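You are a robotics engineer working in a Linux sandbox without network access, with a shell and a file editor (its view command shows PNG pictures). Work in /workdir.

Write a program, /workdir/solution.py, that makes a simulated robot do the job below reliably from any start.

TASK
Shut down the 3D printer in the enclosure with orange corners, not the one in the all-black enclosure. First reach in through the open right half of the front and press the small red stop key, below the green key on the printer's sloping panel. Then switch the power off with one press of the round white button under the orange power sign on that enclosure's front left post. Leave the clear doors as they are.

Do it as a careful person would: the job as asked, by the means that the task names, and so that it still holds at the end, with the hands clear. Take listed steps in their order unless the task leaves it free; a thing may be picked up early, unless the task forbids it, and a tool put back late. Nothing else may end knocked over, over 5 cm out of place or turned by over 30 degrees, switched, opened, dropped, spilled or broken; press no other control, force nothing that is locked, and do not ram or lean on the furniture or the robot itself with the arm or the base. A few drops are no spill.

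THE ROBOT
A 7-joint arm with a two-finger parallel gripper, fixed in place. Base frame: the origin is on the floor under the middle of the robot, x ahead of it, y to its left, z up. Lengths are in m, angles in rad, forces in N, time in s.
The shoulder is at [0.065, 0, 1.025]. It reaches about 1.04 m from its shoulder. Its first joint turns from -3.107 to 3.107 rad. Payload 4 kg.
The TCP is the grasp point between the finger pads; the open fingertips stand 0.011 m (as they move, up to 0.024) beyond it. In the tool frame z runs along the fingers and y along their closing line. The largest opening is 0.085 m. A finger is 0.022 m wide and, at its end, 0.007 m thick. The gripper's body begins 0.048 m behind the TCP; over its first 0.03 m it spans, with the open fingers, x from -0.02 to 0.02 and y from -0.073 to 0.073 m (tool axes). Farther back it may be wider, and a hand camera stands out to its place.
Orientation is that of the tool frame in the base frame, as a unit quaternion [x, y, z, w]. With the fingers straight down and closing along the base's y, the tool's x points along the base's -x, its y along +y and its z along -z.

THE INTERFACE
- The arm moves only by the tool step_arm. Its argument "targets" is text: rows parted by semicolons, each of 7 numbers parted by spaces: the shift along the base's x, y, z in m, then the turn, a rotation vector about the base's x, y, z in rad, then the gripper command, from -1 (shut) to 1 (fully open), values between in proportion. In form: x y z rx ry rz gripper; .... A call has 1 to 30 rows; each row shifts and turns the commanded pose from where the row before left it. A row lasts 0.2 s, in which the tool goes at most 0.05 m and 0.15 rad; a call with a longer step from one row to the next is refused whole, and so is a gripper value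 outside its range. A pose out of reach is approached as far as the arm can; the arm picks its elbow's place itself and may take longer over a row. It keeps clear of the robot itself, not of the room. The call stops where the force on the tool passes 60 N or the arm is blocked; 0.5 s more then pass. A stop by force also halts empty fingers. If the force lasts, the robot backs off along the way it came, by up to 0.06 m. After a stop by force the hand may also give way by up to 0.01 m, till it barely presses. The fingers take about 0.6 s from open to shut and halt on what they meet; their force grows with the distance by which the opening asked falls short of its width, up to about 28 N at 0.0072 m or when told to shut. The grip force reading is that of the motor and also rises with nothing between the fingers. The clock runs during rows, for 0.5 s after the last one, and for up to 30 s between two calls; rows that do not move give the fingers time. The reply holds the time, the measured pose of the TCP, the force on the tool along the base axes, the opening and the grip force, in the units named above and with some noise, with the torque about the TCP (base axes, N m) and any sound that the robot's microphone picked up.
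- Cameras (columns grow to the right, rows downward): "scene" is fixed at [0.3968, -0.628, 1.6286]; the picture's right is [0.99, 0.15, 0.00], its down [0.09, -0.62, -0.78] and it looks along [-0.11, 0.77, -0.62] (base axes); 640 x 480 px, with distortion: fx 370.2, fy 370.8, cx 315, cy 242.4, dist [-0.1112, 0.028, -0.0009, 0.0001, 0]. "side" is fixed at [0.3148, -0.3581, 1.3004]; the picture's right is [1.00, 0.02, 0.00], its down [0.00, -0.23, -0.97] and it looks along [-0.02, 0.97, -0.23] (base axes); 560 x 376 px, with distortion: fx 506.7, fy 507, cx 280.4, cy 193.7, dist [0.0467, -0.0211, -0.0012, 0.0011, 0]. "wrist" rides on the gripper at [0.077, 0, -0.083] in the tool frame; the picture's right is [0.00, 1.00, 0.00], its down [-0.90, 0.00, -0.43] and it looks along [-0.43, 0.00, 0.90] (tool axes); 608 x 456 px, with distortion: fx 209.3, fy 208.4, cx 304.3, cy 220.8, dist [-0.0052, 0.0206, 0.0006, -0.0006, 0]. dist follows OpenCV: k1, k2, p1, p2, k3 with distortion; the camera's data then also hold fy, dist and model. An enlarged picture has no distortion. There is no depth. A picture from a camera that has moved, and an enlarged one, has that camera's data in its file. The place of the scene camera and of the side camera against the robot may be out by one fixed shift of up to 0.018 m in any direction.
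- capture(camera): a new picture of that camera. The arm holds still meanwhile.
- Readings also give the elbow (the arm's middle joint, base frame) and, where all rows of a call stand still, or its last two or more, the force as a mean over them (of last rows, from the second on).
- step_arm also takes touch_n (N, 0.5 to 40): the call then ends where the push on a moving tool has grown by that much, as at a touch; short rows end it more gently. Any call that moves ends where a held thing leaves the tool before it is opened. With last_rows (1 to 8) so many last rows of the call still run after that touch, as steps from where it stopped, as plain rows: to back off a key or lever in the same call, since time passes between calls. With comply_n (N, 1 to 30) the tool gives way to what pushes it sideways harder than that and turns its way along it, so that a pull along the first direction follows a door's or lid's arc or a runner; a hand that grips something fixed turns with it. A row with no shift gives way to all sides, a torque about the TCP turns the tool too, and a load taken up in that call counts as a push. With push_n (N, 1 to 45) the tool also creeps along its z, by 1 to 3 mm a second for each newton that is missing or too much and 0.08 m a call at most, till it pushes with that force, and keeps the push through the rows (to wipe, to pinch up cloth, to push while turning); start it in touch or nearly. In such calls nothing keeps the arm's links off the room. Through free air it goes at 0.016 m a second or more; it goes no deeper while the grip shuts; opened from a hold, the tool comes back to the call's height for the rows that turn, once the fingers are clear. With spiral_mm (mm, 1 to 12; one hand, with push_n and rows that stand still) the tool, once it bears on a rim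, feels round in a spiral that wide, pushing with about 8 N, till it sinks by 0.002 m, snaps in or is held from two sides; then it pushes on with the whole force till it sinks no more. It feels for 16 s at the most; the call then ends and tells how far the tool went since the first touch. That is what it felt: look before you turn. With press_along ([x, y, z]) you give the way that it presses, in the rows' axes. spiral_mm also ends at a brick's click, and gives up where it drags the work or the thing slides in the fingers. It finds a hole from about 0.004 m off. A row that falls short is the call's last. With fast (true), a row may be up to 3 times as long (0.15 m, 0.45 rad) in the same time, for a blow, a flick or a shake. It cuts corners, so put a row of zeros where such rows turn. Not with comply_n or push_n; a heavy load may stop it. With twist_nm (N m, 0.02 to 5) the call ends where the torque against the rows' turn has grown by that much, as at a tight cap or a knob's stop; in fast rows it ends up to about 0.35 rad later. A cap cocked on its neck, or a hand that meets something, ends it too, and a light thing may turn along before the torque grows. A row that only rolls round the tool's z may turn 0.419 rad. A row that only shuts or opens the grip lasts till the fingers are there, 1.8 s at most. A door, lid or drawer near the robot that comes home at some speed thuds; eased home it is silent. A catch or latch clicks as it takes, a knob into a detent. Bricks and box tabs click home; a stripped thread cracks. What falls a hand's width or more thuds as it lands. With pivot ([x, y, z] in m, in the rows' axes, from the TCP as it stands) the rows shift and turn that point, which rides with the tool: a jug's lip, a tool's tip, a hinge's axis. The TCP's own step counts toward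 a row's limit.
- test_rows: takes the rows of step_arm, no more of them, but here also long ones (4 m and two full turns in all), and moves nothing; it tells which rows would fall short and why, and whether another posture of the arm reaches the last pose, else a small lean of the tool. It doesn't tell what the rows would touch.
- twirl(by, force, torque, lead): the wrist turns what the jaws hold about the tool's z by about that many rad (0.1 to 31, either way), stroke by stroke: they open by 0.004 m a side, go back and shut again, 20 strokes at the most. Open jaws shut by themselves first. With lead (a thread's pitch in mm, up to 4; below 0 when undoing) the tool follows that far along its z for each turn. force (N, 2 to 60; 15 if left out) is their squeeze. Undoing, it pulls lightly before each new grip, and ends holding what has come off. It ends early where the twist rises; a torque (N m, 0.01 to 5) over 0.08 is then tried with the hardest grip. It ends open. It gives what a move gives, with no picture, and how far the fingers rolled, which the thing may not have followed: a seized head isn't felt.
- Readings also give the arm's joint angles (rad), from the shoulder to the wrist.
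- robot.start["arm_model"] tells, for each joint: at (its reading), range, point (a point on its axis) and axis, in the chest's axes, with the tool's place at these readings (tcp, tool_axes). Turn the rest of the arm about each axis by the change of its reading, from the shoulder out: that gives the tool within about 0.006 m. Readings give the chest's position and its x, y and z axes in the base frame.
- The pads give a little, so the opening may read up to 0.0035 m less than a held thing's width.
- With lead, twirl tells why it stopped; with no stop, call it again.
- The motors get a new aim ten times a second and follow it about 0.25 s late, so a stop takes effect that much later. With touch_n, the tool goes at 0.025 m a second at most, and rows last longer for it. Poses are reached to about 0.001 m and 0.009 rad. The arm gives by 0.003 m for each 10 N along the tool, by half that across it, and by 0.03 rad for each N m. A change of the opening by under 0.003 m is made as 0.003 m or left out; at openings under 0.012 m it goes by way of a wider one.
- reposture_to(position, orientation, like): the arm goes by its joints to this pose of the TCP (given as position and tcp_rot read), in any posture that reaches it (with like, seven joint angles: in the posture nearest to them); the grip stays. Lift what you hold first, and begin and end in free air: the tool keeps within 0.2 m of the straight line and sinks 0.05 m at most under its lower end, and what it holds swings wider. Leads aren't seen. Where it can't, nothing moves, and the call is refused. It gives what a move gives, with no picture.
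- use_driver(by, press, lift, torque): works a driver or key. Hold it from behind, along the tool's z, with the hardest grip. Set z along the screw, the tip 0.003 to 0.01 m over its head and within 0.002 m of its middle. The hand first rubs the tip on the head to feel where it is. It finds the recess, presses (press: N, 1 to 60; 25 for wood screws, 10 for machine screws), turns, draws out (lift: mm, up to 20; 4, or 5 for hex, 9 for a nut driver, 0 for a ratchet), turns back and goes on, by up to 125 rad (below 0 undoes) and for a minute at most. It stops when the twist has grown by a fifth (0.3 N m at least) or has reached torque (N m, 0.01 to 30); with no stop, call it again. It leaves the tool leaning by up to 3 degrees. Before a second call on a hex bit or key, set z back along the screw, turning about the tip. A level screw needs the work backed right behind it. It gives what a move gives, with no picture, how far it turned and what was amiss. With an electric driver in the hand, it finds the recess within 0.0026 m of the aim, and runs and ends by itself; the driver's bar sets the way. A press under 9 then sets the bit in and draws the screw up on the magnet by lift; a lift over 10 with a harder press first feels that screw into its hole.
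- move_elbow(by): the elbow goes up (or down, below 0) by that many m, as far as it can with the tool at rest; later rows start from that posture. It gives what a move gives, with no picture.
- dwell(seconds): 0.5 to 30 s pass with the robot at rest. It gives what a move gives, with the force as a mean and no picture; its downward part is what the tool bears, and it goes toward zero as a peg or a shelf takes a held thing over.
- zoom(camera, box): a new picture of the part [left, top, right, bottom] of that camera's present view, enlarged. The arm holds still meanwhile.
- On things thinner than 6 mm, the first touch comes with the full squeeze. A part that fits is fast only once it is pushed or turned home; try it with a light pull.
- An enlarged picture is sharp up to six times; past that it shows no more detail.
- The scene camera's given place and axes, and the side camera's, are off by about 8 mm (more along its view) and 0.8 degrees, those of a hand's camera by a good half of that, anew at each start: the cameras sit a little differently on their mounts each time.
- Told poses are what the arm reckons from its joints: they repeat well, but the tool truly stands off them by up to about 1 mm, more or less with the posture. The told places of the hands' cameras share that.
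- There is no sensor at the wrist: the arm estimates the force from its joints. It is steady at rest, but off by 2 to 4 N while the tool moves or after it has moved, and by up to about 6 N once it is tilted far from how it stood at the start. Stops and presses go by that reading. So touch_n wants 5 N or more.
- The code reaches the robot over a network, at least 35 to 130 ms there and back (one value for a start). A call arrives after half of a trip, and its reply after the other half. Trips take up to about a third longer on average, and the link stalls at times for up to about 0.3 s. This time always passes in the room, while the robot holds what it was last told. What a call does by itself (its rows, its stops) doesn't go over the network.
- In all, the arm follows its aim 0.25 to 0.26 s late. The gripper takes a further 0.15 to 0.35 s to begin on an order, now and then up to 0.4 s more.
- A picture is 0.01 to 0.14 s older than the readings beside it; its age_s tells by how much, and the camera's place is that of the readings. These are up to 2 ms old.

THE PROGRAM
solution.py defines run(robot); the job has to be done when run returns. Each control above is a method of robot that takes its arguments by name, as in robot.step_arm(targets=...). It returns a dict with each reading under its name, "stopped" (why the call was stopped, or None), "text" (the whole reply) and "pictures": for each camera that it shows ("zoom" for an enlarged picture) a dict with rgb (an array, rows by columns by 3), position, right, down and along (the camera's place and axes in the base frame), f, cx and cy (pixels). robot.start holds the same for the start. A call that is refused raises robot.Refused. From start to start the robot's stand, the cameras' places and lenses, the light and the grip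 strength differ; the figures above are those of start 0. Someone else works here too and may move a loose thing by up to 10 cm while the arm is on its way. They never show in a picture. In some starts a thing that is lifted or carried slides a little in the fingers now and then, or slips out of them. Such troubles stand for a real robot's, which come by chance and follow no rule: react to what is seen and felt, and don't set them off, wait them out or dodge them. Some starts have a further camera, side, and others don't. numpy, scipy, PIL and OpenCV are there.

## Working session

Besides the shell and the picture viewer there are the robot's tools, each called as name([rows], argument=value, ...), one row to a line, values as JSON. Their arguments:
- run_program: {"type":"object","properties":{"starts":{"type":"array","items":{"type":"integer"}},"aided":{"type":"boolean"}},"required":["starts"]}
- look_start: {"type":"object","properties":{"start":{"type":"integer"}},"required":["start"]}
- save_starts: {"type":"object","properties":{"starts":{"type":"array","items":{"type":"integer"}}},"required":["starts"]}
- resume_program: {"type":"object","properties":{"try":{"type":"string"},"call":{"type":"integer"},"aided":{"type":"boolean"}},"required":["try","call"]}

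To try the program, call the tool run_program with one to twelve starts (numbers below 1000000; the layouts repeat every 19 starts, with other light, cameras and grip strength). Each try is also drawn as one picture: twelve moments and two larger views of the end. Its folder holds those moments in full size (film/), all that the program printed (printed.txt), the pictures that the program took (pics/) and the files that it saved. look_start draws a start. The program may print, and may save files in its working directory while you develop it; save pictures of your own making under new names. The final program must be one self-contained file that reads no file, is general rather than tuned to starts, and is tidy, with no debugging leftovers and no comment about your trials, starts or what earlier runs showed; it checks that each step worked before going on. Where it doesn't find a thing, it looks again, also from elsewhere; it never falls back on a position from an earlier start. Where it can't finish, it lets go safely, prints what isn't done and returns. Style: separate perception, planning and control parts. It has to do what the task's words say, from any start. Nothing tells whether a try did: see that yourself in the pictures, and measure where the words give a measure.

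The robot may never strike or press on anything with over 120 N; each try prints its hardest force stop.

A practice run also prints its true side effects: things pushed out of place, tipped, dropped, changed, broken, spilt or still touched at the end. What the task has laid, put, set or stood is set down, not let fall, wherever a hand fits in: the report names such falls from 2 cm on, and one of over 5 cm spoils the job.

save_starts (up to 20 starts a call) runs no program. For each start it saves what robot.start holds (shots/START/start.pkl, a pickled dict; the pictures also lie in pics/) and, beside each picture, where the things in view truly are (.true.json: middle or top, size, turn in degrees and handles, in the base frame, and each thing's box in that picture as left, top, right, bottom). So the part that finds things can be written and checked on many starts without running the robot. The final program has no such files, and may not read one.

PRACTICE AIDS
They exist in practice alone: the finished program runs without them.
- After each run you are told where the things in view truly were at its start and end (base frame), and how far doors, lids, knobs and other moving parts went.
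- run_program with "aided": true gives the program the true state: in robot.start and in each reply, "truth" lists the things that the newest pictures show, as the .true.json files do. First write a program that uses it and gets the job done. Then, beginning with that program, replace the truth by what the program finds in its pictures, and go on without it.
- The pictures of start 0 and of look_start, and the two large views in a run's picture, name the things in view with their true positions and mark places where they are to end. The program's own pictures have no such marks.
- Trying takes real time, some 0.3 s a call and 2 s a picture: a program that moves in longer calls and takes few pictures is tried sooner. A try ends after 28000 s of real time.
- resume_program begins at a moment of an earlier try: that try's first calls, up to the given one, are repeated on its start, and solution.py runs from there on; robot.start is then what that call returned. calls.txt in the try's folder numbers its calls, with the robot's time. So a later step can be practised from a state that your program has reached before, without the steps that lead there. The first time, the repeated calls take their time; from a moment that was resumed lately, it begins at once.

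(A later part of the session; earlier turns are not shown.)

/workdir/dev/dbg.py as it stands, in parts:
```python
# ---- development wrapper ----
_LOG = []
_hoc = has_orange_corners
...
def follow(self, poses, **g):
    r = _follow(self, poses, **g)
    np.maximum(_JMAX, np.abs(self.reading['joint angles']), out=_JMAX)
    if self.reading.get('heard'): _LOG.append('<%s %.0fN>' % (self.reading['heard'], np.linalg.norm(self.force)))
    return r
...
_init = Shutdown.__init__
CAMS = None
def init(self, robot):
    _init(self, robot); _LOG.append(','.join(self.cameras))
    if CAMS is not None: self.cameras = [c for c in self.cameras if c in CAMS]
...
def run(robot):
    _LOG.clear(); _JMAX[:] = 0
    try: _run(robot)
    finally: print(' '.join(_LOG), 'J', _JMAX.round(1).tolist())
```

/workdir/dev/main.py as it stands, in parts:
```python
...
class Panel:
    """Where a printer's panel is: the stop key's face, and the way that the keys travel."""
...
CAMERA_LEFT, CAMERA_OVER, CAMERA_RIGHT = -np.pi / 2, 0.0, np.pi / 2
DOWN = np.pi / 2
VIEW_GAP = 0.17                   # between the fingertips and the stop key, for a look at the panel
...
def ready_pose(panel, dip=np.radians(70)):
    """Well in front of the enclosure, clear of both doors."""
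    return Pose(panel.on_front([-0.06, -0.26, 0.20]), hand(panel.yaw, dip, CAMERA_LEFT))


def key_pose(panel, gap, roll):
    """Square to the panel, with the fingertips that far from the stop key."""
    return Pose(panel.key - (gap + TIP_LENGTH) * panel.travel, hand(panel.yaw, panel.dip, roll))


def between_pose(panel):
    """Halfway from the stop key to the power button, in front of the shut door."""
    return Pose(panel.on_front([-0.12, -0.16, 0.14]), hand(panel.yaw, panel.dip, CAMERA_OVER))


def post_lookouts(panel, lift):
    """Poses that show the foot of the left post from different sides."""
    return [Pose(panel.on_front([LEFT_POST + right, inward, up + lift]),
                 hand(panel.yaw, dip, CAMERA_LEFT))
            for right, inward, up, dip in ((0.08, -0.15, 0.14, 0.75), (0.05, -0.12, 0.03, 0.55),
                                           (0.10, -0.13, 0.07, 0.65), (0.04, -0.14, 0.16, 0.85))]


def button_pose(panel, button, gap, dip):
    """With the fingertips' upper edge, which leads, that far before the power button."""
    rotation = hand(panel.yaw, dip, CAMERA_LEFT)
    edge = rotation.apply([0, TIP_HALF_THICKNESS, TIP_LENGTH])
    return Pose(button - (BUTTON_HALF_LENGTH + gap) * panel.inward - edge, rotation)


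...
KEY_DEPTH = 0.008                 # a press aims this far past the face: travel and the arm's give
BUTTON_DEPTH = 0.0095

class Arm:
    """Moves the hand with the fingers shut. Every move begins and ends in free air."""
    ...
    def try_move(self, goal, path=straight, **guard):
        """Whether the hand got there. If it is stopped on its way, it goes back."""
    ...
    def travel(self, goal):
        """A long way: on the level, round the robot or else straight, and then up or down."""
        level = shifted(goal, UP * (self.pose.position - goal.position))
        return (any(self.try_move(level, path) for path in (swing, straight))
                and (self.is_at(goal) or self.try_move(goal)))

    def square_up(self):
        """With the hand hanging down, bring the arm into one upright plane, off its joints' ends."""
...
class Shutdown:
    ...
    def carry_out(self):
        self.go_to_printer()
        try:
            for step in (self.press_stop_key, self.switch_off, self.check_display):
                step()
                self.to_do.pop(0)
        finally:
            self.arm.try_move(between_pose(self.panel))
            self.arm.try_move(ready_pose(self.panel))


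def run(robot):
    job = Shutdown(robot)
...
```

run_program(starts=[19,20,21,22,23,27,30,33])

```text
start 19: the program ran to its end; ended at 61 s after 64 calls; force stops 0; side effects: none; picture: runs/011_start19/film.png
truly, at the start (base frame, m): orange enclosure printer stop key middle [0.572, 0.377, 0.958], slid to -0.0 (shut 0.0, open 0.002); orange enclosure power button middle [0.327, 0.578, 0.979], slid to -0.0 (shut 0.0, open 0.003); orange enclosure right door middle [0.639, 0.143, 1.146], turned to 121.0 degrees (shut 0.0, open 130.0); orange enclosure left door middle [0.427, 0.483, 1.146], turned to 0.0 degrees (shut 0.0, open 130.0); orange enclosure printer start key middle [0.583, 0.388, 0.974], slid to -0.0 (shut 0.0, open 0.002)
truly, at the end (base frame, m): orange enclosure printer stop key middle [0.572, 0.377, 0.958], slid to -0.0 (shut 0.0, open 0.002); orange enclosure power button middle [0.327, 0.578, 0.979], slid to -0.0 (shut 0.0, open 0.003); orange enclosure left door middle [0.427, 0.483, 1.146], turned to 0.0 degrees (shut 0.0, open 130.0); orange enclosure right door middle [0.639, 0.143, 1.146], turned to 121.0 degrees (shut 0.0, open 130.0); orange enclosure printer dial middle [0.49, 0.467, 0.969], turned to -50.0 degrees (shut -50.0, open 50.0); orange enclosure printer start key middle [0.583, 0.388, 0.974], slid to -0.0 (shut 0.0, open 0.002)
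truly, parts that move: orange enclosure printer stop key slides from 0 (shut) to 2 (open) mm: -0 at the start, -0 to 2 on the way, -0 at the end; orange enclosure power button slides from 0 (shut) to 3 (open) mm: -0 at the start, -0 to 2.7 on the way, -0 at the end; orange enclosure right door turns from 0 (shut) to 130 (open) degrees: 121 at the start, 121 to 121 on the way, 121 at the end; orange enclosure left door turns from 0 (shut) to 130 (open) degrees: 0 at the start, 0 to 0 on the way, 0 at the end; orange enclosure printer start key slides from 0 (shut) to 2 (open) mm: -0 at the start, -0 to -0 on the way, -0 at the end; orange enclosure printer dial turns from -50 (shut) to 50 (open) degrees: -50 at the start, -50 to -50 on the way, -50 at the end; orange tool drawer slides from 0 (shut) to 160 (open) mm: 0 at the start, 0 to 0 on the way, 0 at the end; orange nozzle drawer slides from 0 (shut) to 160 (open) mm: 0 at the start, 0 to 0 on the way, 0 at the end
The stop key was pressed and the power is off.
scene,side cand[0.555, 0.368, 0.966] y44 True key[0.5699, 0.3765, 0.9595] y44.7 d43.1 True <click 13N> txt0.20 but[0.3235, 0.5761, 0.9818] <click 4N> txt0.00 J [1.0, 0.7, 2.2, 2.2, 2.1, 2.0, 2.4]

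start 20: the program ran to its end; ended at 64 s after 67 calls; force stops 0; side effects: none; picture: runs/011_start20/film.png
truly, at the start (base frame, m): orange enclosure printer stop key middle [0.501, 0.377, 0.958], slid to -0.0 (shut 0.0, open 0.002); orange enclosure power button middle [0.256, 0.578, 0.979], slid to -0.0 (shut 0.0, open 0.003); orange enclosure right door middle [0.568, 0.143, 1.146], turned to 121.0 degrees (shut 0.0, open 130.0); orange enclosure light key middle [0.612, 0.327, 1.347], slid to -0.0 (shut 0.0, open 0.002); orange enclosure printer start key middle [0.512, 0.388, 0.974], slid to -0.0 (shut 0.0, open 0.002); orange enclosure left door middle [0.357, 0.483, 1.146], turned to 0.0 degrees (shut 0.0, open 130.0); black enclosure left door middle [0.78, -0.012, 1.23], turned to 99.0 degrees (shut 0.0, open 130.0); orange enclosure printer dial middle [0.419, 0.467, 0.969], turned to -50.0 degrees (shut -50.0, open 50.0)
truly, at the end (base frame, m): orange enclosure printer stop key middle [0.501, 0.377, 0.958], slid to -0.0 (shut 0.0, open 0.002); orange enclosure power button middle [0.256, 0.578, 0.979], slid to -0.0 (shut 0.0, open 0.003); orange enclosure left door middle [0.357, 0.483, 1.146], turned to 0.0 degrees (shut 0.0, open 130.0); orange enclosure right door middle [0.568, 0.143, 1.146], turned to 121.0 degrees (shut 0.0, open 130.0); orange enclosure printer dial middle [0.419, 0.467, 0.969], turned to -50.0 degrees (shut -50.0, open 50.0); orange enclosure printer start key middle [0.512, 0.388, 0.974], slid to -0.0 (shut 0.0, open 0.002); orange enclosure light key middle [0.612, 0.327, 1.347], slid to -0.0 (shut 0.0, open 0.002)
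truly, parts that move: orange enclosure printer stop key slides from 0 (shut) to 2 (open) mm: -0 at the start, -0 to 2 on the way, -0 at the end; orange enclosure power button slides from 0 (shut) to 3 (open) mm: -0 at the start, -0 to 3 on the way, -0 at the end; orange enclosure right door turns from 0 (shut) to 130 (open) degrees: 121 at the start, 121 to 121 on the way, 121 at the end; orange enclosure light key slides from 0 (shut) to 2 (open) mm: -0 at the start, -0 to -0 on the way, -0 at the end; orange enclosure printer start key slides from 0 (shut) to 2 (open) mm: -0 at the start, -0 to -0 on the way, -0 at the end; orange enclosure left door turns from 0 (shut) to 130 (open) degrees: 0 at the start, 0 to 0 on the way, 0 at the end; black enclosure left door turns from 0 (shut) to 130 (open) degrees: 99 at the start, 99 to 99 on the way, 99 at the end; orange enclosure printer dial turns from -50 (shut) to 50 (open) degrees: -50 at the start, -50 to -50 on the way, -50 at the end
The stop key was pressed and the power is off.
scene,side cand[1.068, -0.146, 1.008] y46 False cand[0.496, 0.372, 0.962] y45 True key[0.5002, 0.3774, 0.9589] y44.9 d43.0 True <click 17N> txt0.22 but[0.2537, 0.5775, 0.9813] <click 6N> txt0.00 J [2.0, 0.6, 1.2, 2.3, 1.9, 1.7, 1.5]

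start 21: the program ran to its end; ended at 65 s after 70 calls; force stops 0; side effects: none; picture: runs/011_start21/film.png
truly, at the start (base frame, m): orange enclosure printer stop key middle [0.572, 0.306, 0.958], slid to -0.0 (shut 0.0, open 0.002); orange enclosure power button middle [0.327, 0.507, 0.979], slid to -0.0 (shut 0.0, open 0.003); orange enclosure left door middle [0.428, 0.412, 1.146], turned to 0.0 degrees (shut 0.0, open 130.0)
truly, at the end (base frame, m): orange enclosure printer stop key middle [0.572, 0.306, 0.958], slid to -0.0 (shut 0.0, open 0.002); orange enclosure power button middle [0.327, 0.507, 0.979], slid to -0.0 (shut 0.0, open 0.003); orange enclosure left door middle [0.428, 0.412, 1.146], turned to 0.0 degrees (shut 0.0, open 130.0); orange enclosure right door middle [0.639, 0.072, 1.146], turned to 121.0 degrees (shut 0.0, open 130.0); orange enclosure printer dial middle [0.49, 0.396, 0.969], turned to -50.0 degrees (shut -50.0, open 50.0); orange enclosure printer start key middle [0.583, 0.317, 0.974], slid to -0.0 (shut 0.0, open 0.002)
truly, parts that move: orange enclosure printer stop key slides from 0 (shut) to 2 (open) mm: -0 at the start, -0 to 2 on the way, -0 at the end; orange enclosure power button slides from 0 (shut) to 3 (open) mm: -0 at the start, -0 to 3 on the way, -0 at the end; orange enclosure left door turns from 0 (shut) to 130 (open) degrees: 0 at the start, 0 to 0 on the way, 0 at the end; orange enclosure right door turns from 0 (shut) to 130 (open) degrees: 121 at the start, 121 to 121 on the way, 121 at the end; orange enclosure printer dial turns from -50 (shut) to 50 (open) degrees: -50 at the start, -50 to -50 on the way, -50 at the end; orange enclosure printer start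 key slides from 0 (shut) to 2 (open) mm: -0 at the start, -0 to -0 on the way, -0 at the end; orange tool drawer slides from 0 (shut) to 160 (open) mm: 0 at the start, 0 to 0 on the way, 0 at the end; orange nozzle drawer slides from 0 (shut) to 160 (open) mm: 0 at the start, 0 to 0 on the way, 0 at the end
The stop key was pressed and the power is off.
scene,side cand[1.14, -0.231, 1.022] y45 False cand[0.565, 0.29, 0.972] y45 True key[0.5738, 0.3062, 0.9567] y44.9 d43.2 True <click 22N> txt0.22 but[0.3272, 0.5069, 0.9793] <click 10N> txt0.00 J [1.3, 0.6, 1.0, 2.5, 2.2, 1.8, 2.5]

start 22: the program ran to its end; ended at 64 s after 66 calls; force stops 0; side effects: none; picture: runs/011_start22/film.png
truly, at the start (base frame, m): orange enclosure printer stop key middle [0.537, 0.342, 0.958], slid to -0.0 (shut 0.0, open 0.002); orange enclosure power button middle [0.292, 0.542, 0.979], slid to -0.0 (shut 0.0, open 0.003); orange enclosure left door middle [0.392, 0.448, 1.146], turned to 0.0 degrees (shut 0.0, open 130.0); orange enclosure right door middle [0.604, 0.107, 1.146], turned to 121.0 degrees (shut 0.0, open 130.0); orange enclosure light key middle [0.648, 0.292, 1.347], slid to -0.0 (shut 0.0, open 0.002); orange enclosure printer dial middle [0.454, 0.432, 0.969], turned to -50.0 degrees (shut -50.0, open 50.0); orange enclosure printer start key middle [0.547, 0.352, 0.974], slid to -0.0 (shut 0.0, open 0.002)
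truly, at the end (base frame, m): orange enclosure printer stop key middle [0.537, 0.342, 0.958], slid to -0.0 (shut 0.0, open 0.002); orange enclosure power button middle [0.292, 0.542, 0.979], slid to -0.0 (shut 0.0, open 0.003); orange enclosure left door middle [0.392, 0.448, 1.146], turned to 0.0 degrees (shut 0.0, open 130.0); orange enclosure right door middle [0.604, 0.107, 1.146], turned to 121.0 degrees (shut 0.0, open 130.0); orange enclosure printer dial middle [0.454, 0.432, 0.969], turned to -50.0 degrees (shut -50.0, open 50.0); orange enclosure printer start key middle [0.547, 0.352, 0.974], slid to -0.0 (shut 0.0, open 0.002); orange enclosure light key middle [0.648, 0.292, 1.347], slid to -0.0 (shut 0.0, open 0.002)
truly, parts that move: orange enclosure printer stop key slides from 0 (shut) to 2 (open) mm: -0 at the start, -0 to 2 on the way, -0 at the end; orange enclosure power button slides from 0 (shut) to 3 (open) mm: -0 at the start, -0 to 3 on the way, -0 at the end; orange enclosure left door turns from 0 (shut) to 130 (open) degrees: 0 at the start, 0 to 0 on the way, 0 at the end; orange enclosure right door turns from 0 (shut) to 130 (open) degrees: 121 at the start, 121 to 121 on the way, 121 at the end; orange enclosure light key slides from 0 (shut) to 2 (open) mm: -0 at the start, -0 to -0 on the way, -0 at the end; orange enclosure printer dial turns from -50 (shut) to 50 (open) degrees: -50 at the start, -50 to -50 on the way, -50 at the end; orange enclosure printer start key slides from 0 (shut) to 2 (open) mm: -0 at the start, -0 to -0 on the way, -0 at the end; 0.4 mm nozzle case lid turns from 0 (shut) to 150 (open) degrees: -0 at the start, -0 to -0 on the way, -0 at the end
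The stop key was pressed and the power is off.
scene,side cand[0.54, 0.335, 0.963] y44 True key[0.5394, 0.3445, 0.9558] y44.8 d42.9 True <click 26N> txt0.19 but[0.2926, 0.5454, 0.9781] <click 16N> txt0.00 J [1.1, 0.6, 1.0, 2.4, 2.0, 2.0, 2.2]

start 23: the program ran to its end; ended at 66 s after 69 calls; force stops 0; side effects: none; picture: runs/011_start23/film.png
truly, at the start (base frame, m): orange enclosure printer stop key middle [0.572, 0.377, 0.958], slid to -0.0 (shut 0.0, open 0.002); orange enclosure power button middle [0.327, 0.578, 0.979], slid to -0.0 (shut 0.0, open 0.003); orange enclosure left door middle [0.428, 0.483, 1.146], turned to 0.0 degrees (shut 0.0, open 130.0); orange enclosure printer dial middle [0.49, 0.467, 0.969], turned to -50.0 degrees (shut -50.0, open 50.0)
truly, at the end (base frame, m): orange enclosure printer stop key middle [0.572, 0.377, 0.958], slid to -0.0 (shut 0.0, open 0.002); orange enclosure power button middle [0.327, 0.578, 0.979], slid to -0.0 (shut 0.0, open 0.003); orange enclosure left door middle [0.428, 0.483, 1.146], turned to 0.0 degrees (shut 0.0, open 130.0); orange enclosure right door middle [0.639, 0.142, 1.146], turned to 121.0 degrees (shut 0.0, open 130.0); orange enclosure printer dial middle [0.49, 0.467, 0.969], turned to -50.0 degrees (shut -50.0, open 50.0); orange enclosure printer start key middle [0.583, 0.388, 0.974], slid to -0.0 (shut 0.0, open 0.002); orange enclosure light key middle [0.683, 0.327, 1.347], slid to -0.0 (shut 0.0, open 0.002); hex key middle [0.61, 0.366, 0.833], turned -41.0 degrees
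truly, parts that move: orange enclosure printer stop key slides from 0 (shut) to 2 (open) mm: -0 at the start, -0 to 2 on the way, -0 at the end; orange enclosure power button slides from 0 (shut) to 3 (open) mm: -0 at the start, -0 to 3 on the way, -0 at the end; orange enclosure left door turns from 0 (shut) to 130 (open) degrees: 0 at the start, 0 to 0 on the way, 0 at the end; orange enclosure printer dial turns from -50 (shut) to 50 (open) degrees: -50 at the start, -50 to -50 on the way, -50 at the end; orange enclosure right door turns from 0 (shut) to 130 (open) degrees: 121 at the start, 121 to 121 on the way, 121 at the end; orange enclosure printer start key slides from 0 (shut) to 2 (open) mm: -0 at the start, -0 to -0 on the way, -0 at the end; orange enclosure light key slides from 0 (shut) to 2 (open) mm: -0 at the start, -0 to -0 on the way, -0 at the end; orange tool drawer slides from 0 (shut) to 160 (open) mm: 0 at the start, 0 to 0 on the way, 0 at the end
The stop key was pressed and the power is off.
scene,side cand[1.142, -0.154, 1.003] y45 False cand[0.562, 0.362, 0.964] y44 True key[0.5712, 0.3762, 0.9585] y45.0 d43.3 True <click 12N> txt0.22 but[0.3252, 0.5771, 0.981] <click 6N> txt0.00 J [1.0, 0.6, 1.2, 2.3, 2.1, 1.7, 2.3]

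start 27: the program ran to its end; ended at 65 s after 66 calls; force stops 0; side effects: none; picture: runs/011_start27/film.png
truly, at the start (base frame, m): orange enclosure printer stop key middle [0.572, 0.377, 0.958], slid to -0.0 (shut 0.0, open 0.002); orange enclosure power button middle [0.327, 0.578, 0.979], slid to -0.0 (shut 0.0, open 0.003); orange enclosure left door middle [0.428, 0.483, 1.146], turned to 0.0 degrees (shut 0.0, open 130.0)
truly, at the end (base frame, m): orange enclosure printer stop key middle [0.572, 0.377, 0.958], slid to -0.0 (shut 0.0, open 0.002); orange enclosure power button middle [0.327, 0.578, 0.979], slid to -0.0 (shut 0.0, open 0.003); orange enclosure left door middle [0.428, 0.483, 1.146], turned to 0.0 degrees (shut 0.0, open 130.0); orange enclosure right door middle [0.639, 0.142, 1.146], turned to 121.0 degrees (shut 0.0, open 130.0); orange enclosure printer dial middle [0.49, 0.467, 0.969], turned to -50.0 degrees (shut -50.0, open 50.0); orange enclosure printer start key middle [0.583, 0.388, 0.974], slid to -0.0 (shut 0.0, open 0.002)
truly, parts that move: orange enclosure printer stop key slides from 0 (shut) to 2 (open) mm: -0 at the start, -0 to 2 on the way, -0 at the end; orange enclosure power button slides from 0 (shut) to 3 (open) mm: -0 at the start, -0 to 3 on the way, -0 at the end; orange enclosure left door turns from 0 (shut) to 130 (open) degrees: 0 at the start, 0 to 0 on the way, 0 at the end; orange enclosure right door turns from 0 (shut) to 130 (open) degrees: 121 at the start, 121 to 121 on the way, 121 at the end; orange enclosure printer dial turns from -50 (shut) to 50 (open) degrees: -50 at the start, -50 to -50 on the way, -50 at the end; orange enclosure printer start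 key slides from 0 (shut) to 2 (open) mm: -0 at the start, -0 to -0 on the way, -0 at the end; 0.4 mm nozzle case lid turns from 0 (shut) to 150 (open) degrees: -0 at the start, -0 to -0 on the way, -0 at the end; 0.25 mm nozzle case lid turns from 0 (shut) to 150 (open) degrees: -0 at the start, -0 to -0 on the way, -0 at the end
The stop key was pressed and the power is off.
scene,side cand[0.566, 0.363, 0.981] y45 True key[0.5728, 0.3786, 0.9577] y44.4 d42.9 True <click 20N> txt0.21 but[0.3272, 0.58, 0.9787] <click 18N> txt0.00 J [1.0, 0.6, 1.2, 2.2, 2.1, 1.7, 2.5]

start 30: the program ran to its end; ended at 66 s after 66 calls; force stops 0; side effects: none; picture: runs/011_start30/film.png
truly, at the start (base frame, m): orange enclosure printer stop key middle [0.537, 0.342, 0.958], slid to -0.0 (shut 0.0, open 0.002); orange enclosure power button middle [0.292, 0.542, 0.979], slid to -0.0 (shut 0.0, open 0.003); orange enclosure right door middle [0.604, 0.107, 1.146], turned to 121.0 degrees (shut 0.0, open 130.0); orange enclosure printer start key middle [0.547, 0.352, 0.974], slid to -0.0 (shut 0.0, open 0.002); orange enclosure left door middle [0.392, 0.448, 1.146], turned to 0.0 degrees (shut 0.0, open 130.0); black enclosure left door middle [0.816, -0.048, 1.23], turned to 99.0 degrees (shut 0.0, open 130.0)
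truly, at the end (base frame, m): orange enclosure printer stop key middle [0.537, 0.342, 0.958], slid to -0.0 (shut 0.0, open 0.002); orange enclosure power button middle [0.292, 0.542, 0.979], slid to -0.0 (shut 0.0, open 0.003); orange enclosure left door middle [0.392, 0.448, 1.146], turned to 0.0 degrees (shut 0.0, open 130.0); orange enclosure right door middle [0.604, 0.107, 1.146], turned to 121.0 degrees (shut 0.0, open 130.0); orange enclosure printer dial middle [0.454, 0.432, 0.969], turned to -50.0 degrees (shut -50.0, open 50.0); orange enclosure printer start key middle [0.547, 0.352, 0.974], slid to -0.0 (shut 0.0, open 0.002)
truly, parts that move: orange enclosure printer stop key slides from 0 (shut) to 2 (open) mm: -0 at the start, -0 to 2 on the way, -0 at the end; orange enclosure power button slides from 0 (shut) to 3 (open) mm: -0 at the start, -0 to 3 on the way, -0 at the end; orange enclosure right door turns from 0 (shut) to 130 (open) degrees: 121 at the start, 121 to 121 on the way, 121 at the end; orange enclosure printer start key slides from 0 (shut) to 2 (open) mm: -0 at the start, -0 to -0 on the way, -0 at the end; orange enclosure left door turns from 0 (shut) to 130 (open) degrees: 0 at the start, 0 to 0 on the way, 0 at the end; black enclosure left door turns from 0 (shut) to 130 (open) degrees: 99 at the start, 99 to 99 on the way, 99 at the end; orange enclosure printer dial turns from -50 (shut) to 50 (open) degrees: -50 at the start, -50 to -50 on the way, -50 at the end; orange tool drawer slides from 0 (shut) to 160 (open) mm: 0 at the start, 0 to 0 on the way, 0 at the end
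The stop key was pressed and the power is off.
scene,side cand[0.547, 0.332, 0.973] y44 True key[0.537, 0.3415, 0.9585] y44.9 d43.3 True <click 18N> txt0.20 but[0.2912, 0.5426, 0.9808] <click 10N> txt0.00 J [2.3, 0.6, 1.5, 2.4, 2.0, 1.7, 2.4]

start 33: the program ran to its end; ended at 66 s after 70 calls; force stops 0; side effects: none; picture: runs/011_start33/film.png
truly, at the start (base frame, m): orange enclosure printer stop key middle [0.572, 0.306, 0.958], slid to -0.0 (shut 0.0, open 0.002); orange enclosure power button middle [0.327, 0.507, 0.979], slid to -0.0 (shut 0.0, open 0.003); orange enclosure left door middle [0.427, 0.412, 1.146], turned to 0.0 degrees (shut 0.0, open 130.0); orange enclosure printer dial middle [0.49, 0.397, 0.969], turned to -50.0 degrees (shut -50.0, open 50.0); orange enclosure printer start key middle [0.583, 0.317, 0.974], slid to -0.0 (shut 0.0, open 0.002)
truly, at the end (base frame, m): orange enclosure printer stop key middle [0.572, 0.306, 0.958], slid to -0.0 (shut 0.0, open 0.002); orange enclosure power button middle [0.327, 0.507, 0.979], slid to -0.0 (shut 0.0, open 0.003); orange enclosure left door middle [0.427, 0.412, 1.146], turned to 0.0 degrees (shut 0.0, open 130.0); orange enclosure right door middle [0.639, 0.072, 1.146], turned to 121.0 degrees (shut 0.0, open 130.0); orange enclosure printer dial middle [0.49, 0.397, 0.969], turned to -50.0 degrees (shut -50.0, open 50.0); orange enclosure printer start key middle [0.583, 0.317, 0.974], slid to -0.0 (shut 0.0, open 0.002)
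truly, parts that move: orange enclosure printer stop key slides from 0 (shut) to 2 (open) mm: -0 at the start, -0 to 2 on the way, -0 at the end; orange enclosure power button slides from 0 (shut) to 3 (open) mm: -0 at the start, -0 to 3 on the way, -0 at the end; orange enclosure left door turns from 0 (shut) to 130 (open) degrees: 0 at the start, 0 to 0 on the way, 0 at the end; orange enclosure printer dial turns from -50 (shut) to 50 (open) degrees: -50 at the start, -50 to -50 on the way, -50 at the end; orange enclosure printer start key slides from 0 (shut) to 2 (open) mm: -0 at the start, -0 to -0 on the way, -0 at the end; 0.25 mm nozzle case lid turns from 0 (shut) to 150 (open) degrees: -0 at the start, -0 to -0 on the way, -0 at the end; orange enclosure right door turns from 0 (shut) to 130 (open) degrees: 121 at the start, 121 to 121 on the way, 121 at the end; 0.4 mm nozzle case lid turns from 0 (shut) to 150 (open) degrees: -0 at the start, -0 to -0 on the way, -0 at the end
The stop key was pressed and the power is off.
scene,side cand[0.578, 0.298, 0.972] y45 True key[0.5726, 0.3079, 0.9575] y45.1 d43.1 True <click 23N> txt0.25 but[0.3265, 0.5089, 0.9792] <click 16N> txt0.00 J [1.3, 0.5, 0.9, 2.5, 2.2, 1.7, 2.8]
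```

View /workdir/runs/011_start20/film.png

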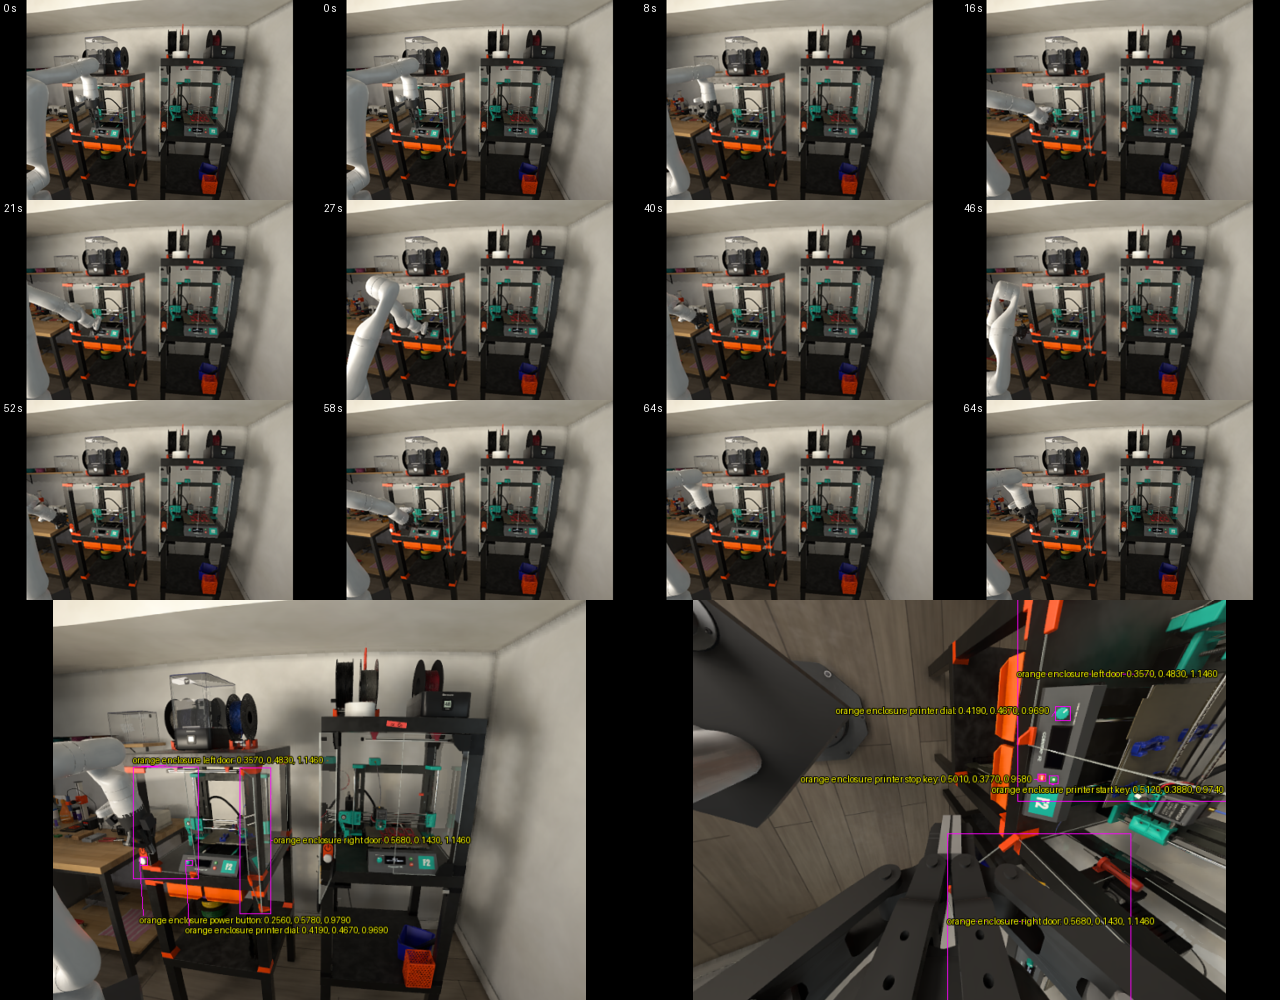

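```bash
cd /workdir; ls runs/011_start20/pics | grep png | tr '\n' ' '; ls runs/011_start20/film
```

```text
000_scene.png 000_side.png 000_wrist.png 001_scene.png 002_zoom.png 003_zoom.png 004_zoom.png 013_wrist.png 014_zoom.png 017_wrist.png 018_zoom.png 022_wrist.png 023_zoom.png 026_wrist.png 027_zoom.png 031_wrist.png 032_zoom.png 043_wrist.png 044_zoom.png 050_wrist.png 053_wrist.png 071_wrist.png 072_zoom.png 00_0s.png
01_0s.png
02_8s.png
03_16s.png
04_21s.png
05_27s.png
06_40s.png
07_46s.png
08_52s.png
09_58s.png
10_64s.png
11_64s.png
```

```bash
cd /workdir; sed -i 's/^BUTTON_DEPTH = 0.0095/BUTTON_DEPTH = 0.011/' dev/main.py
python3 - <<'EOF'
s=open('dev/dbg.py').read()
s=s.replace("    if self.reading.get('heard')","    _ELB.append(self.reading['elbow'])\n    if self.reading.get('heard')")
s=s.replace("_LOG = []","_LOG = []; _ELB = []; _JOB = []")
s=s.replace("_init(self, robot);","_init(self, robot); _JOB.append(self);")
s=s.replace("_LOG.clear();","_LOG.clear(); _ELB.clear();")
s=s.replace("    finally: print(","""    finally:
        P = _JOB[-1].panel
        if P is not None and _ELB:
            e = np.array(_ELB) - P.key; u, v = e @ P.right, e @ P.inward
            _LOG.append('elbow v<%.2f door>%.2f z>%.2f' % (v.max(), np.hypot(u - .272, v + .215).min(), np.array(_ELB)[:, 2].min()))
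        print(""")
open('dev/dbg.py','w').write(s)
EOF
cat dev/main.py dev/dbg.py | sed 's/^CAMS = None/CAMS = []/' > solution.py; python3 -c "import solution"
```

```text
(no output)
```

run_program(starts=[0,4,5,11,14,18])

```text
start 0: the program ran to its end; ended at 80 s after 79 calls; force stops 0; side effects: none; picture: runs/012_start0/film.png
truly, at the start (base frame, m): orange enclosure printer stop key middle [0.572, 0.377, 0.958], slid to -0.0 (shut 0.0, open 0.002); orange enclosure power button middle [0.327, 0.578, 0.979], slid to -0.0 (shut 0.0, open 0.003); orange enclosure left door middle [0.428, 0.483, 1.146], turned to 0.0 degrees (shut 0.0, open 130.0)
truly, at the end (base frame, m): orange enclosure printer stop key middle [0.572, 0.377, 0.958], slid to -0.0 (shut 0.0, open 0.002); orange enclosure power button middle [0.327, 0.578, 0.979], slid to -0.0 (shut 0.0, open 0.003); orange enclosure left door middle [0.428, 0.483, 1.146], turned to 0.0 degrees (shut 0.0, open 130.0); orange enclosure right door middle [0.639, 0.142, 1.146], turned to 121.0 degrees (shut 0.0, open 130.0); orange enclosure printer dial middle [0.49, 0.467, 0.969], turned to -50.0 degrees (shut -50.0, open 50.0); orange enclosure printer start key middle [0.583, 0.388, 0.974], slid to -0.0 (shut 0.0, open 0.002)
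truly, parts that move: orange enclosure printer stop key slides from 0 (shut) to 2 (open) mm: -0 at the start, -0 to 2 on the way, -0 at the end; orange enclosure power button slides from 0 (shut) to 3 (open) mm: -0 at the start, -0 to 3 on the way, -0 at the end; orange enclosure left door turns from 0 (shut) to 130 (open) degrees: 0 at the start, 0 to 0 on the way, 0 at the end; orange enclosure printer dial turns from -50 (shut) to 50 (open) degrees: -50 at the start, -50 to -50 on the way, -50 at the end; orange enclosure printer start key slides from 0 (shut) to 2 (open) mm: -0 at the start, -0 to -0 on the way, -0 at the end; orange enclosure right door turns from 0 (shut) to 130 (open) degrees: 121 at the start, 121 to 121 on the way, 121 at the end; orange tool drawer slides from 0 (shut) to 160 (open) mm: 0 at the start, 0 to 0 on the way, 0 at the end; orange nozzle drawer slides from 0 (shut) to 160 (open) mm: 0 at the start, 0 to 0 on the way, 0 at the end
The stop key was pressed and the power is off.
scene,side UNREACH[0.037, 0.374, 1.152] would fall short: row 3 (row 3: the arm would meet the robot's body; short by 0.0 m and 0.105 rad; another pos cand[0.571, 0.376, 0.961] y45 True key[0.5724, 0.3778, 0.9579] y44.7 d43.3 True <click 24N> txt0.22 but[0.3264, 0.5784, 0.9802] <click 18N> txt0.00 elbow v<-0.39 door>0.41 z>1.37 J [1.9, 0.6, 1.1, 2.3, 2.1, 1.7, 2.5]

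start 4: the program ran to its end; ended at 78 s after 72 calls; force stops 0; side effects: none; picture: runs/012_start4/film.png
truly, at the start (base frame, m): orange enclosure printer stop key middle [0.572, 0.377, 0.958], slid to -0.0 (shut 0.0, open 0.002); orange enclosure power button middle [0.327, 0.578, 0.979], slid to -0.0 (shut 0.0, open 0.003); orange enclosure right door middle [0.639, 0.143, 1.146], turned to 121.0 degrees (shut 0.0, open 130.0); orange enclosure printer start key middle [0.583, 0.388, 0.974], slid to -0.0 (shut 0.0, open 0.002); orange enclosure left door middle [0.427, 0.483, 1.146], turned to 0.0 degrees (shut 0.0, open 130.0); orange enclosure light key middle [0.683, 0.327, 1.347], slid to -0.0 (shut 0.0, open 0.002); orange enclosure printer dial middle [0.49, 0.467, 0.969], turned to -50.0 degrees (shut -50.0, open 50.0)
truly, at the end (base frame, m): orange enclosure printer stop key middle [0.572, 0.377, 0.958], slid to -0.0 (shut 0.0, open 0.002); orange enclosure power button middle [0.327, 0.578, 0.979], slid to -0.0 (shut 0.0, open 0.003); orange enclosure left door middle [0.427, 0.483, 1.146], turned to 0.0 degrees (shut 0.0, open 130.0); orange enclosure right door middle [0.639, 0.143, 1.146], turned to 121.0 degrees (shut 0.0, open 130.0); orange enclosure printer dial middle [0.49, 0.467, 0.969], turned to -50.0 degrees (shut -50.0, open 50.0); orange enclosure printer start key middle [0.583, 0.388, 0.974], slid to -0.0 (shut 0.0, open 0.002); orange enclosure light key middle [0.683, 0.327, 1.347], slid to -0.0 (shut 0.0, open 0.002); hex key middle [0.609, 0.367, 0.833], turned -41.0 degrees
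truly, parts that move: orange enclosure printer stop key slides from 0 (shut) to 2 (open) mm: -0 at the start, -0 to 2 on the way, -0 at the end; orange enclosure power button slides from 0 (shut) to 3 (open) mm: -0 at the start, -0 to 3 on the way, -0 at the end; orange enclosure right door turns from 0 (shut) to 130 (open) degrees: 121 at the start, 121 to 121 on the way, 121 at the end; orange enclosure printer start key slides from 0 (shut) to 2 (open) mm: -0 at the start, -0 to -0 on the way, -0 at the end; orange enclosure left door turns from 0 (shut) to 130 (open) degrees: 0 at the start, 0 to 0 on the way, 0 at the end; orange enclosure light key slides from 0 (shut) to 2 (open) mm: -0 at the start, -0 to -0 on the way, -0 at the end; orange enclosure printer dial turns from -50 (shut) to 50 (open) degrees: -50 at the start, -50 to -50 on the way, -50 at the end; orange tool drawer slides from 0 (shut) to 160 (open) mm: 0 at the start, 0 to 0 on the way, 0 at the end
The stop key was pressed and the power is off.
scene,side cand[0.571, 0.379, 0.96] y45 True key[0.5724, 0.3769, 0.958] y45.0 d43.1 True <click 18N> txt0.24 but[0.3256, 0.5772, 0.9807] <click 10N> txt0.00 elbow v<-0.38 door>0.38 z>1.36 J [1.0, 0.7, 2.1, 2.3, 2.1, 1.7, 2.5]

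start 5: the program ran to its end; ended at 96 s after 94 calls; force stops 0; side effects: none; picture: runs/012_start5/film.png
truly, at the start (base frame, m): orange enclosure printer stop key middle [0.501, 0.377, 0.958], slid to -0.0 (shut 0.0, open 0.002); orange enclosure power button middle [0.256, 0.578, 0.979], slid to -0.0 (shut 0.0, open 0.003); orange enclosure left door middle [0.357, 0.483, 1.146], turned to 0.0 degrees (shut 0.0, open 130.0); orange enclosure right door middle [0.568, 0.143, 1.146], turned to 121.0 degrees (shut 0.0, open 130.0); orange enclosure printer dial middle [0.419, 0.467, 0.969], turned to -50.0 degrees (shut -50.0, open 50.0); orange enclosure printer start key middle [0.512, 0.388, 0.974], slid to -0.0 (shut 0.0, open 0.002); orange enclosure light key middle [0.612, 0.327, 1.347], slid to -0.0 (shut 0.0, open 0.002); orange nozzle drawer middle [0.444, 0.522, 0.84], slid to 0.0 (shut 0.0, open 0.16); orange tool drawer middle [0.57, 0.396, 0.84], slid to 0.0 (shut 0.0, open 0.16); blue cable clamp middle [0.616, 0.569, 1.005], turned -37.0 degrees; orange enclosure print head middle [0.697, 0.516, 1.062], slid to 0.078 (shut -0.11, open 0.11); unfinished blue print middle [0.684, 0.497, 0.998], turned -40.0 degrees; filament feed tube middle [0.738, 0.471, 1.242]
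truly, at the end (base frame, m): orange enclosure printer stop key middle [0.501, 0.377, 0.958], slid to -0.0 (shut 0.0, open 0.002); orange enclosure power button middle [0.256, 0.578, 0.979], slid to -0.0 (shut 0.0, open 0.003); orange enclosure left door middle [0.357, 0.483, 1.146], turned to 0.0 degrees (shut 0.0, open 130.0); orange enclosure right door middle [0.568, 0.143, 1.146], turned to 121.0 degrees (shut 0.0, open 130.0); orange enclosure printer dial middle [0.419, 0.467, 0.969], turned to -50.0 degrees (shut -50.0, open 50.0); orange enclosure printer start key middle [0.512, 0.388, 0.974], slid to -0.0 (shut 0.0, open 0.002); orange enclosure light key middle [0.612, 0.327, 1.347], slid to -0.0 (shut 0.0, open 0.002)
truly, parts that move: orange enclosure printer stop key slides from 0 (shut) to 2 (open) mm: -0 at the start, -0 to 2 on the way, -0 at the end; orange enclosure power button slides from 0 (shut) to 3 (open) mm: -0 at the start, -0 to 3 on the way, -0 at the end; orange enclosure left door turns from 0 (shut) to 130 (open) degrees: 0 at the start, 0 to 0 on the way, 0 at the end; orange enclosure right door turns from 0 (shut) to 130 (open) degrees: 121 at the start, 121 to 121 on the way, 121 at the end; orange enclosure printer dial turns from -50 (shut) to 50 (open) degrees: -50 at the start, -50 to -50 on the way, -50 at the end; orange enclosure printer start key slides from 0 (shut) to 2 (open) mm: -0 at the start, -0 to -0 on the way, -0 at the end; orange enclosure light key slides from 0 (shut) to 2 (open) mm: -0 at the start, -0 to -0 on the way, -0 at the end; orange nozzle drawer slides from 0 (shut) to 160 (open) mm: 0 at the start, 0 to 0 on the way, 0 at the end
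The stop key was pressed and the power is off.
scene,side cand[0.499, 0.374, 0.962] y44 True key[0.5004, 0.3768, 0.9591] y44.8 d43.0 True <click 18N> txt0.20 UNREACH[0.23, 0.479, 0.989] would fall short: row 3, 4 (row 3: the arm would meet the robot's body; short by 0.009 m and 0.017 rad; anothe but[0.2546, 0.5774, 0.9807] UNREACH[0.202, 0.525, 0.986] would fall short: row 2, 3, 4 (row 2: the arm would meet the robot's body; short by 0.009 m and 0.017 rad; ano UNREACH[0.203, 0.526, 0.99] would fall short: row 2, 3, 4 (row 2: the arm would meet the robot's body; short by 0.008 m and 0.0 rad; anoth UNREACH[0.204, 0.527, 0.993] would fall short: row 3, 4 (row 3: the arm would meet the robot's body; short by 0.018 m and 0.017 rad; anothe txt0.20 but[0.2541, 0.5768, 0.9815] <click 11N> txt0.00 elbow v<-0.31 door>0.26 z>1.34 J [1.2, 0.7, 2.5, 2.3, 2.0, 1.8, 1.8]

start 11: the program ran to its end; ended at 75 s after 79 calls; force stops 0; side effects: none; picture: runs/012_start11/film.png
truly, at the start (base frame, m): orange enclosure printer stop key middle [0.537, 0.342, 0.958], slid to -0.0 (shut 0.0, open 0.002); orange enclosure power button middle [0.292, 0.542, 0.979], slid to -0.0 (shut 0.0, open 0.003); orange enclosure left door middle [0.392, 0.448, 1.146], turned to 0.0 degrees (shut 0.0, open 130.0)
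truly, at the end (base frame, m): orange enclosure printer stop key middle [0.537, 0.342, 0.958], slid to -0.0 (shut 0.0, open 0.002); orange enclosure power button middle [0.292, 0.542, 0.979], slid to -0.0 (shut 0.0, open 0.003); orange enclosure left door middle [0.392, 0.448, 1.146], turned to 0.0 degrees (shut 0.0, open 130.0); orange enclosure right door middle [0.604, 0.107, 1.146], turned to 121.0 degrees (shut 0.0, open 130.0); orange enclosure printer dial middle [0.454, 0.432, 0.969], turned to -50.0 degrees (shut -50.0, open 50.0); orange enclosure printer start key middle [0.547, 0.352, 0.974], slid to -0.0 (shut 0.0, open 0.002); orange enclosure light key middle [0.648, 0.291, 1.347], slid to -0.0 (shut 0.0, open 0.002); hex key middle [0.574, 0.331, 0.833], turned -41.0 degrees
truly, parts that move: orange enclosure printer stop key slides from 0 (shut) to 2 (open) mm: -0 at the start, -0 to 2 on the way, -0 at the end; orange enclosure power button slides from 0 (shut) to 3 (open) mm: -0 at the start, -0 to 3 on the way, -0 at the end; orange enclosure left door turns from 0 (shut) to 130 (open) degrees: 0 at the start, 0 to 0 on the way, 0 at the end; orange enclosure printer dial turns from -50 (shut) to 50 (open) degrees: -50 at the start, -50 to -50 on the way, -50 at the end; orange enclosure printer start key slides from 0 (shut) to 2 (open) mm: -0 at the start, -0 to -0 on the way, -0 at the end; orange enclosure right door turns from 0 (shut) to 130 (open) degrees: 121 at the start, 121 to 121 on the way, 121 at the end; orange enclosure light key slides from 0 (shut) to 2 (open) mm: -0 at the start, -0 to -0 on the way, -0 at the end; orange tool drawer slides from 0 (shut) to 160 (open) mm: 0 at the start, 0 to 0 on the way, 0 at the end
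The arm keeps its posture.
The stop key was pressed and the power is off.
scene,side UNREACH[0.003, 0.376, 1.195] would fall short: row 11, 13, 14, 15 (row 11: the arm would meet the robot's body; short by 0.0 m and 0.105 ra cand[0.531, 0.344, 0.962] y44 True key[0.5364, 0.3424, 0.9575] y44.9 d43.1 True <click 19N> txt0.20 but[0.2899, 0.5428, 0.98] <click 13N> txt0.00 elbow v<-0.32 door>0.31 z>1.33 J [1.3, 0.8, 2.4, 2.4, 2.0, 1.8, 2.1]

start 14: the program ran to its end; ended at 80 s after 71 calls; force stops 0; side effects: none; picture: runs/012_start14/film.png
truly, at the start (base frame, m): orange enclosure printer stop key middle [0.572, 0.306, 0.958], slid to -0.0 (shut 0.0, open 0.002); orange enclosure power button middle [0.327, 0.507, 0.979], slid to -0.0 (shut 0.0, open 0.003); orange enclosure right door middle [0.639, 0.072, 1.146], turned to 121.0 degrees (shut 0.0, open 130.0); orange enclosure left door middle [0.427, 0.412, 1.146], turned to 0.0 degrees (shut 0.0, open 130.0); orange enclosure printer start key middle [0.583, 0.317, 0.974], slid to -0.0 (shut 0.0, open 0.002)
truly, at the end (base frame, m): orange enclosure printer stop key middle [0.572, 0.306, 0.958], slid to -0.0 (shut 0.0, open 0.002); orange enclosure power button middle [0.327, 0.507, 0.979], slid to -0.0 (shut 0.0, open 0.003); orange enclosure left door middle [0.427, 0.412, 1.146], turned to 0.0 degrees (shut 0.0, open 130.0); orange enclosure right door middle [0.639, 0.072, 1.146], turned to 121.0 degrees (shut 0.0, open 130.0); orange enclosure printer dial middle [0.49, 0.397, 0.969], turned to -50.0 degrees (shut -50.0, open 50.0); orange enclosure printer start key middle [0.583, 0.317, 0.974], slid to -0.0 (shut 0.0, open 0.002)
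truly, parts that move: orange enclosure printer stop key slides from 0 (shut) to 2 (open) mm: -0 at the start, -0 to 2 on the way, -0 at the end; orange enclosure power button slides from 0 (shut) to 3 (open) mm: -0 at the start, -0 to 3 on the way, -0 at the end; orange enclosure right door turns from 0 (shut) to 130 (open) degrees: 121 at the start, 121 to 121 on the way, 121 at the end; orange enclosure left door turns from 0 (shut) to 130 (open) degrees: 0 at the start, 0 to 0 on the way, 0 at the end; orange enclosure printer start key slides from 0 (shut) to 2 (open) mm: -0 at the start, -0 to -0 on the way, -0 at the end; orange enclosure printer dial turns from -50 (shut) to 50 (open) degrees: -50 at the start, -50 to -50 on the way, -50 at the end; orange tool drawer slides from 0 (shut) to 160 (open) mm: 0 at the start, 0 to 0 on the way, 0 at the end; orange nozzle drawer slides from 0 (shut) to 160 (open) mm: 0 at the start, 0 to 0 on the way, 0 at the end
The stop key was pressed and the power is off.
scene,side cand[0.571, 0.306, 0.969] y44 True key[0.5731, 0.3084, 0.9574] y44.7 d42.8 True <click 23N> txt0.20 but[0.3264, 0.508, 0.9802] <click 16N> txt0.00 elbow v<-0.36 door>0.42 z>1.38 J [1.7, 0.6, 1.5, 2.4, 2.1, 1.8, 2.5]

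start 18: the program ran to its end; ended at 78 s after 71 calls; force stops 0; side effects: none; picture: runs/012_start18/film.png
truly, at the start (base frame, m): orange enclosure printer stop key middle [0.537, 0.342, 0.958], slid to -0.0 (shut 0.0, open 0.002); orange enclosure power button middle [0.292, 0.542, 0.979], slid to -0.0 (shut 0.0, open 0.003); orange enclosure right door middle [0.604, 0.107, 1.146], turned to 121.0 degrees (shut 0.0, open 130.0); orange enclosure light key middle [0.648, 0.292, 1.347], slid to -0.0 (shut 0.0, open 0.002); orange enclosure left door middle [0.392, 0.448, 1.146], turned to 0.0 degrees (shut 0.0, open 130.0); black enclosure left door middle [0.816, -0.048, 1.23], turned to 99.0 degrees (shut 0.0, open 130.0)
truly, at the end (base frame, m): orange enclosure printer stop key middle [0.537, 0.342, 0.958], slid to -0.0 (shut 0.0, open 0.002); orange enclosure power button middle [0.292, 0.542, 0.979], slid to -0.0 (shut 0.0, open 0.003); orange enclosure left door middle [0.392, 0.448, 1.146], turned to 0.0 degrees (shut 0.0, open 130.0); orange enclosure right door middle [0.604, 0.107, 1.146], turned to 121.0 degrees (shut 0.0, open 130.0); orange enclosure printer dial middle [0.454, 0.432, 0.969], turned to -50.0 degrees (shut -50.0, open 50.0); orange enclosure printer start key middle [0.547, 0.352, 0.974], slid to -0.0 (shut 0.0, open 0.002); orange enclosure light key middle [0.648, 0.292, 1.347], slid to -0.0 (shut 0.0, open 0.002)
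truly, parts that move: orange enclosure printer stop key slides from 0 (shut) to 2 (open) mm: -0 at the start, -0 to 2 on the way, -0 at the end; orange enclosure power button slides from 0 (shut) to 3 (open) mm: -0 at the start, -0 to 3 on the way, -0 at the end; orange enclosure right door turns from 0 (shut) to 130 (open) degrees: 121 at the start, 121 to 121 on the way, 121 at the end; orange enclosure light key slides from 0 (shut) to 2 (open) mm: -0 at the start, -0 to -0 on the way, -0 at the end; orange enclosure left door turns from 0 (shut) to 130 (open) degrees: 0 at the start, 0 to 0 on the way, 0 at the end; black enclosure left door turns from 0 (shut) to 130 (open) degrees: 99 at the start, 99 to 99 on the way, 99 at the end; orange enclosure printer dial turns from -50 (shut) to 50 (open) degrees: -50 at the start, -50 to -50 on the way, -50 at the end; orange enclosure printer start key slides from 0 (shut) to 2 (open) mm: -0 at the start, -0 to -0 on the way, -0 at the end
The stop key was pressed and the power is off.
scene,side cand[0.535, 0.335, 0.966] y45 True key[0.5369, 0.3414, 0.958] y44.5 d43.1 True <click 22N> txt0.21 but[0.2918, 0.5425, 0.98] <click 15N> txt0.00 elbow v<-0.36 door>0.32 z>1.38 J [1.7, 0.6, 1.6, 2.4, 2.0, 1.8, 2.5]
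```

```bash
cd /workdir; cat > dev/exp6.py <<'EOF'

def run(robot):
    T = {t['name']: t for t in robot.start['truth']}
    P = Panel(np.array(T['orange enclosure printer stop key']['handles'][0]), np.pi/4)
    B = np.array(T['orange enclosure power button']['centre'])
    arm = Arm(robot)
    def go(name, pose):
        ok = arm.try_move(pose)
        print(name, ok, np.round(arm.reading['joint angles'], 2).tolist(), np.round(arm.reading['elbow'], 2).tolist())
    arm.travel(ready_pose(P, DOWN)); arm.square_up()
    go('ready', ready_pose(P))
    for n, r in (('L', CAMERA_LEFT), ('O', CAMERA_OVER), ('R', CAMERA_RIGHT)): go(n, key_pose(P, VIEW_GAP, r))
    go('R.1', key_pose(P, 0.1, CAMERA_RIGHT)); go('R.012', key_pose(P, 0.012, CAMERA_RIGHT)); go('R.1', key_pose(P, 0.1, CAMERA_RIGHT))
    go('O', key_pose(P, VIEW_GAP, CAMERA_OVER))
    for k in range(2):
        go('betw', between_pose(P))
        L = post_lookouts(P, 0)
        go('L0', L[0]); go('L1', L[1])
        go('so', button_pose(P, B, 0.045, 0.5)); go('pre', button_pose(P, B, 0.012, 0.5))
        go('L0', L[0]); go('betw', between_pose(P)); go('O', key_pose(P, VIEW_GAP, CAMERA_OVER))
    print(robot.start['arm_model'])
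EOF
cat dev/main.py dev/exp6.py > solution.py
```

```text
(no output)
```

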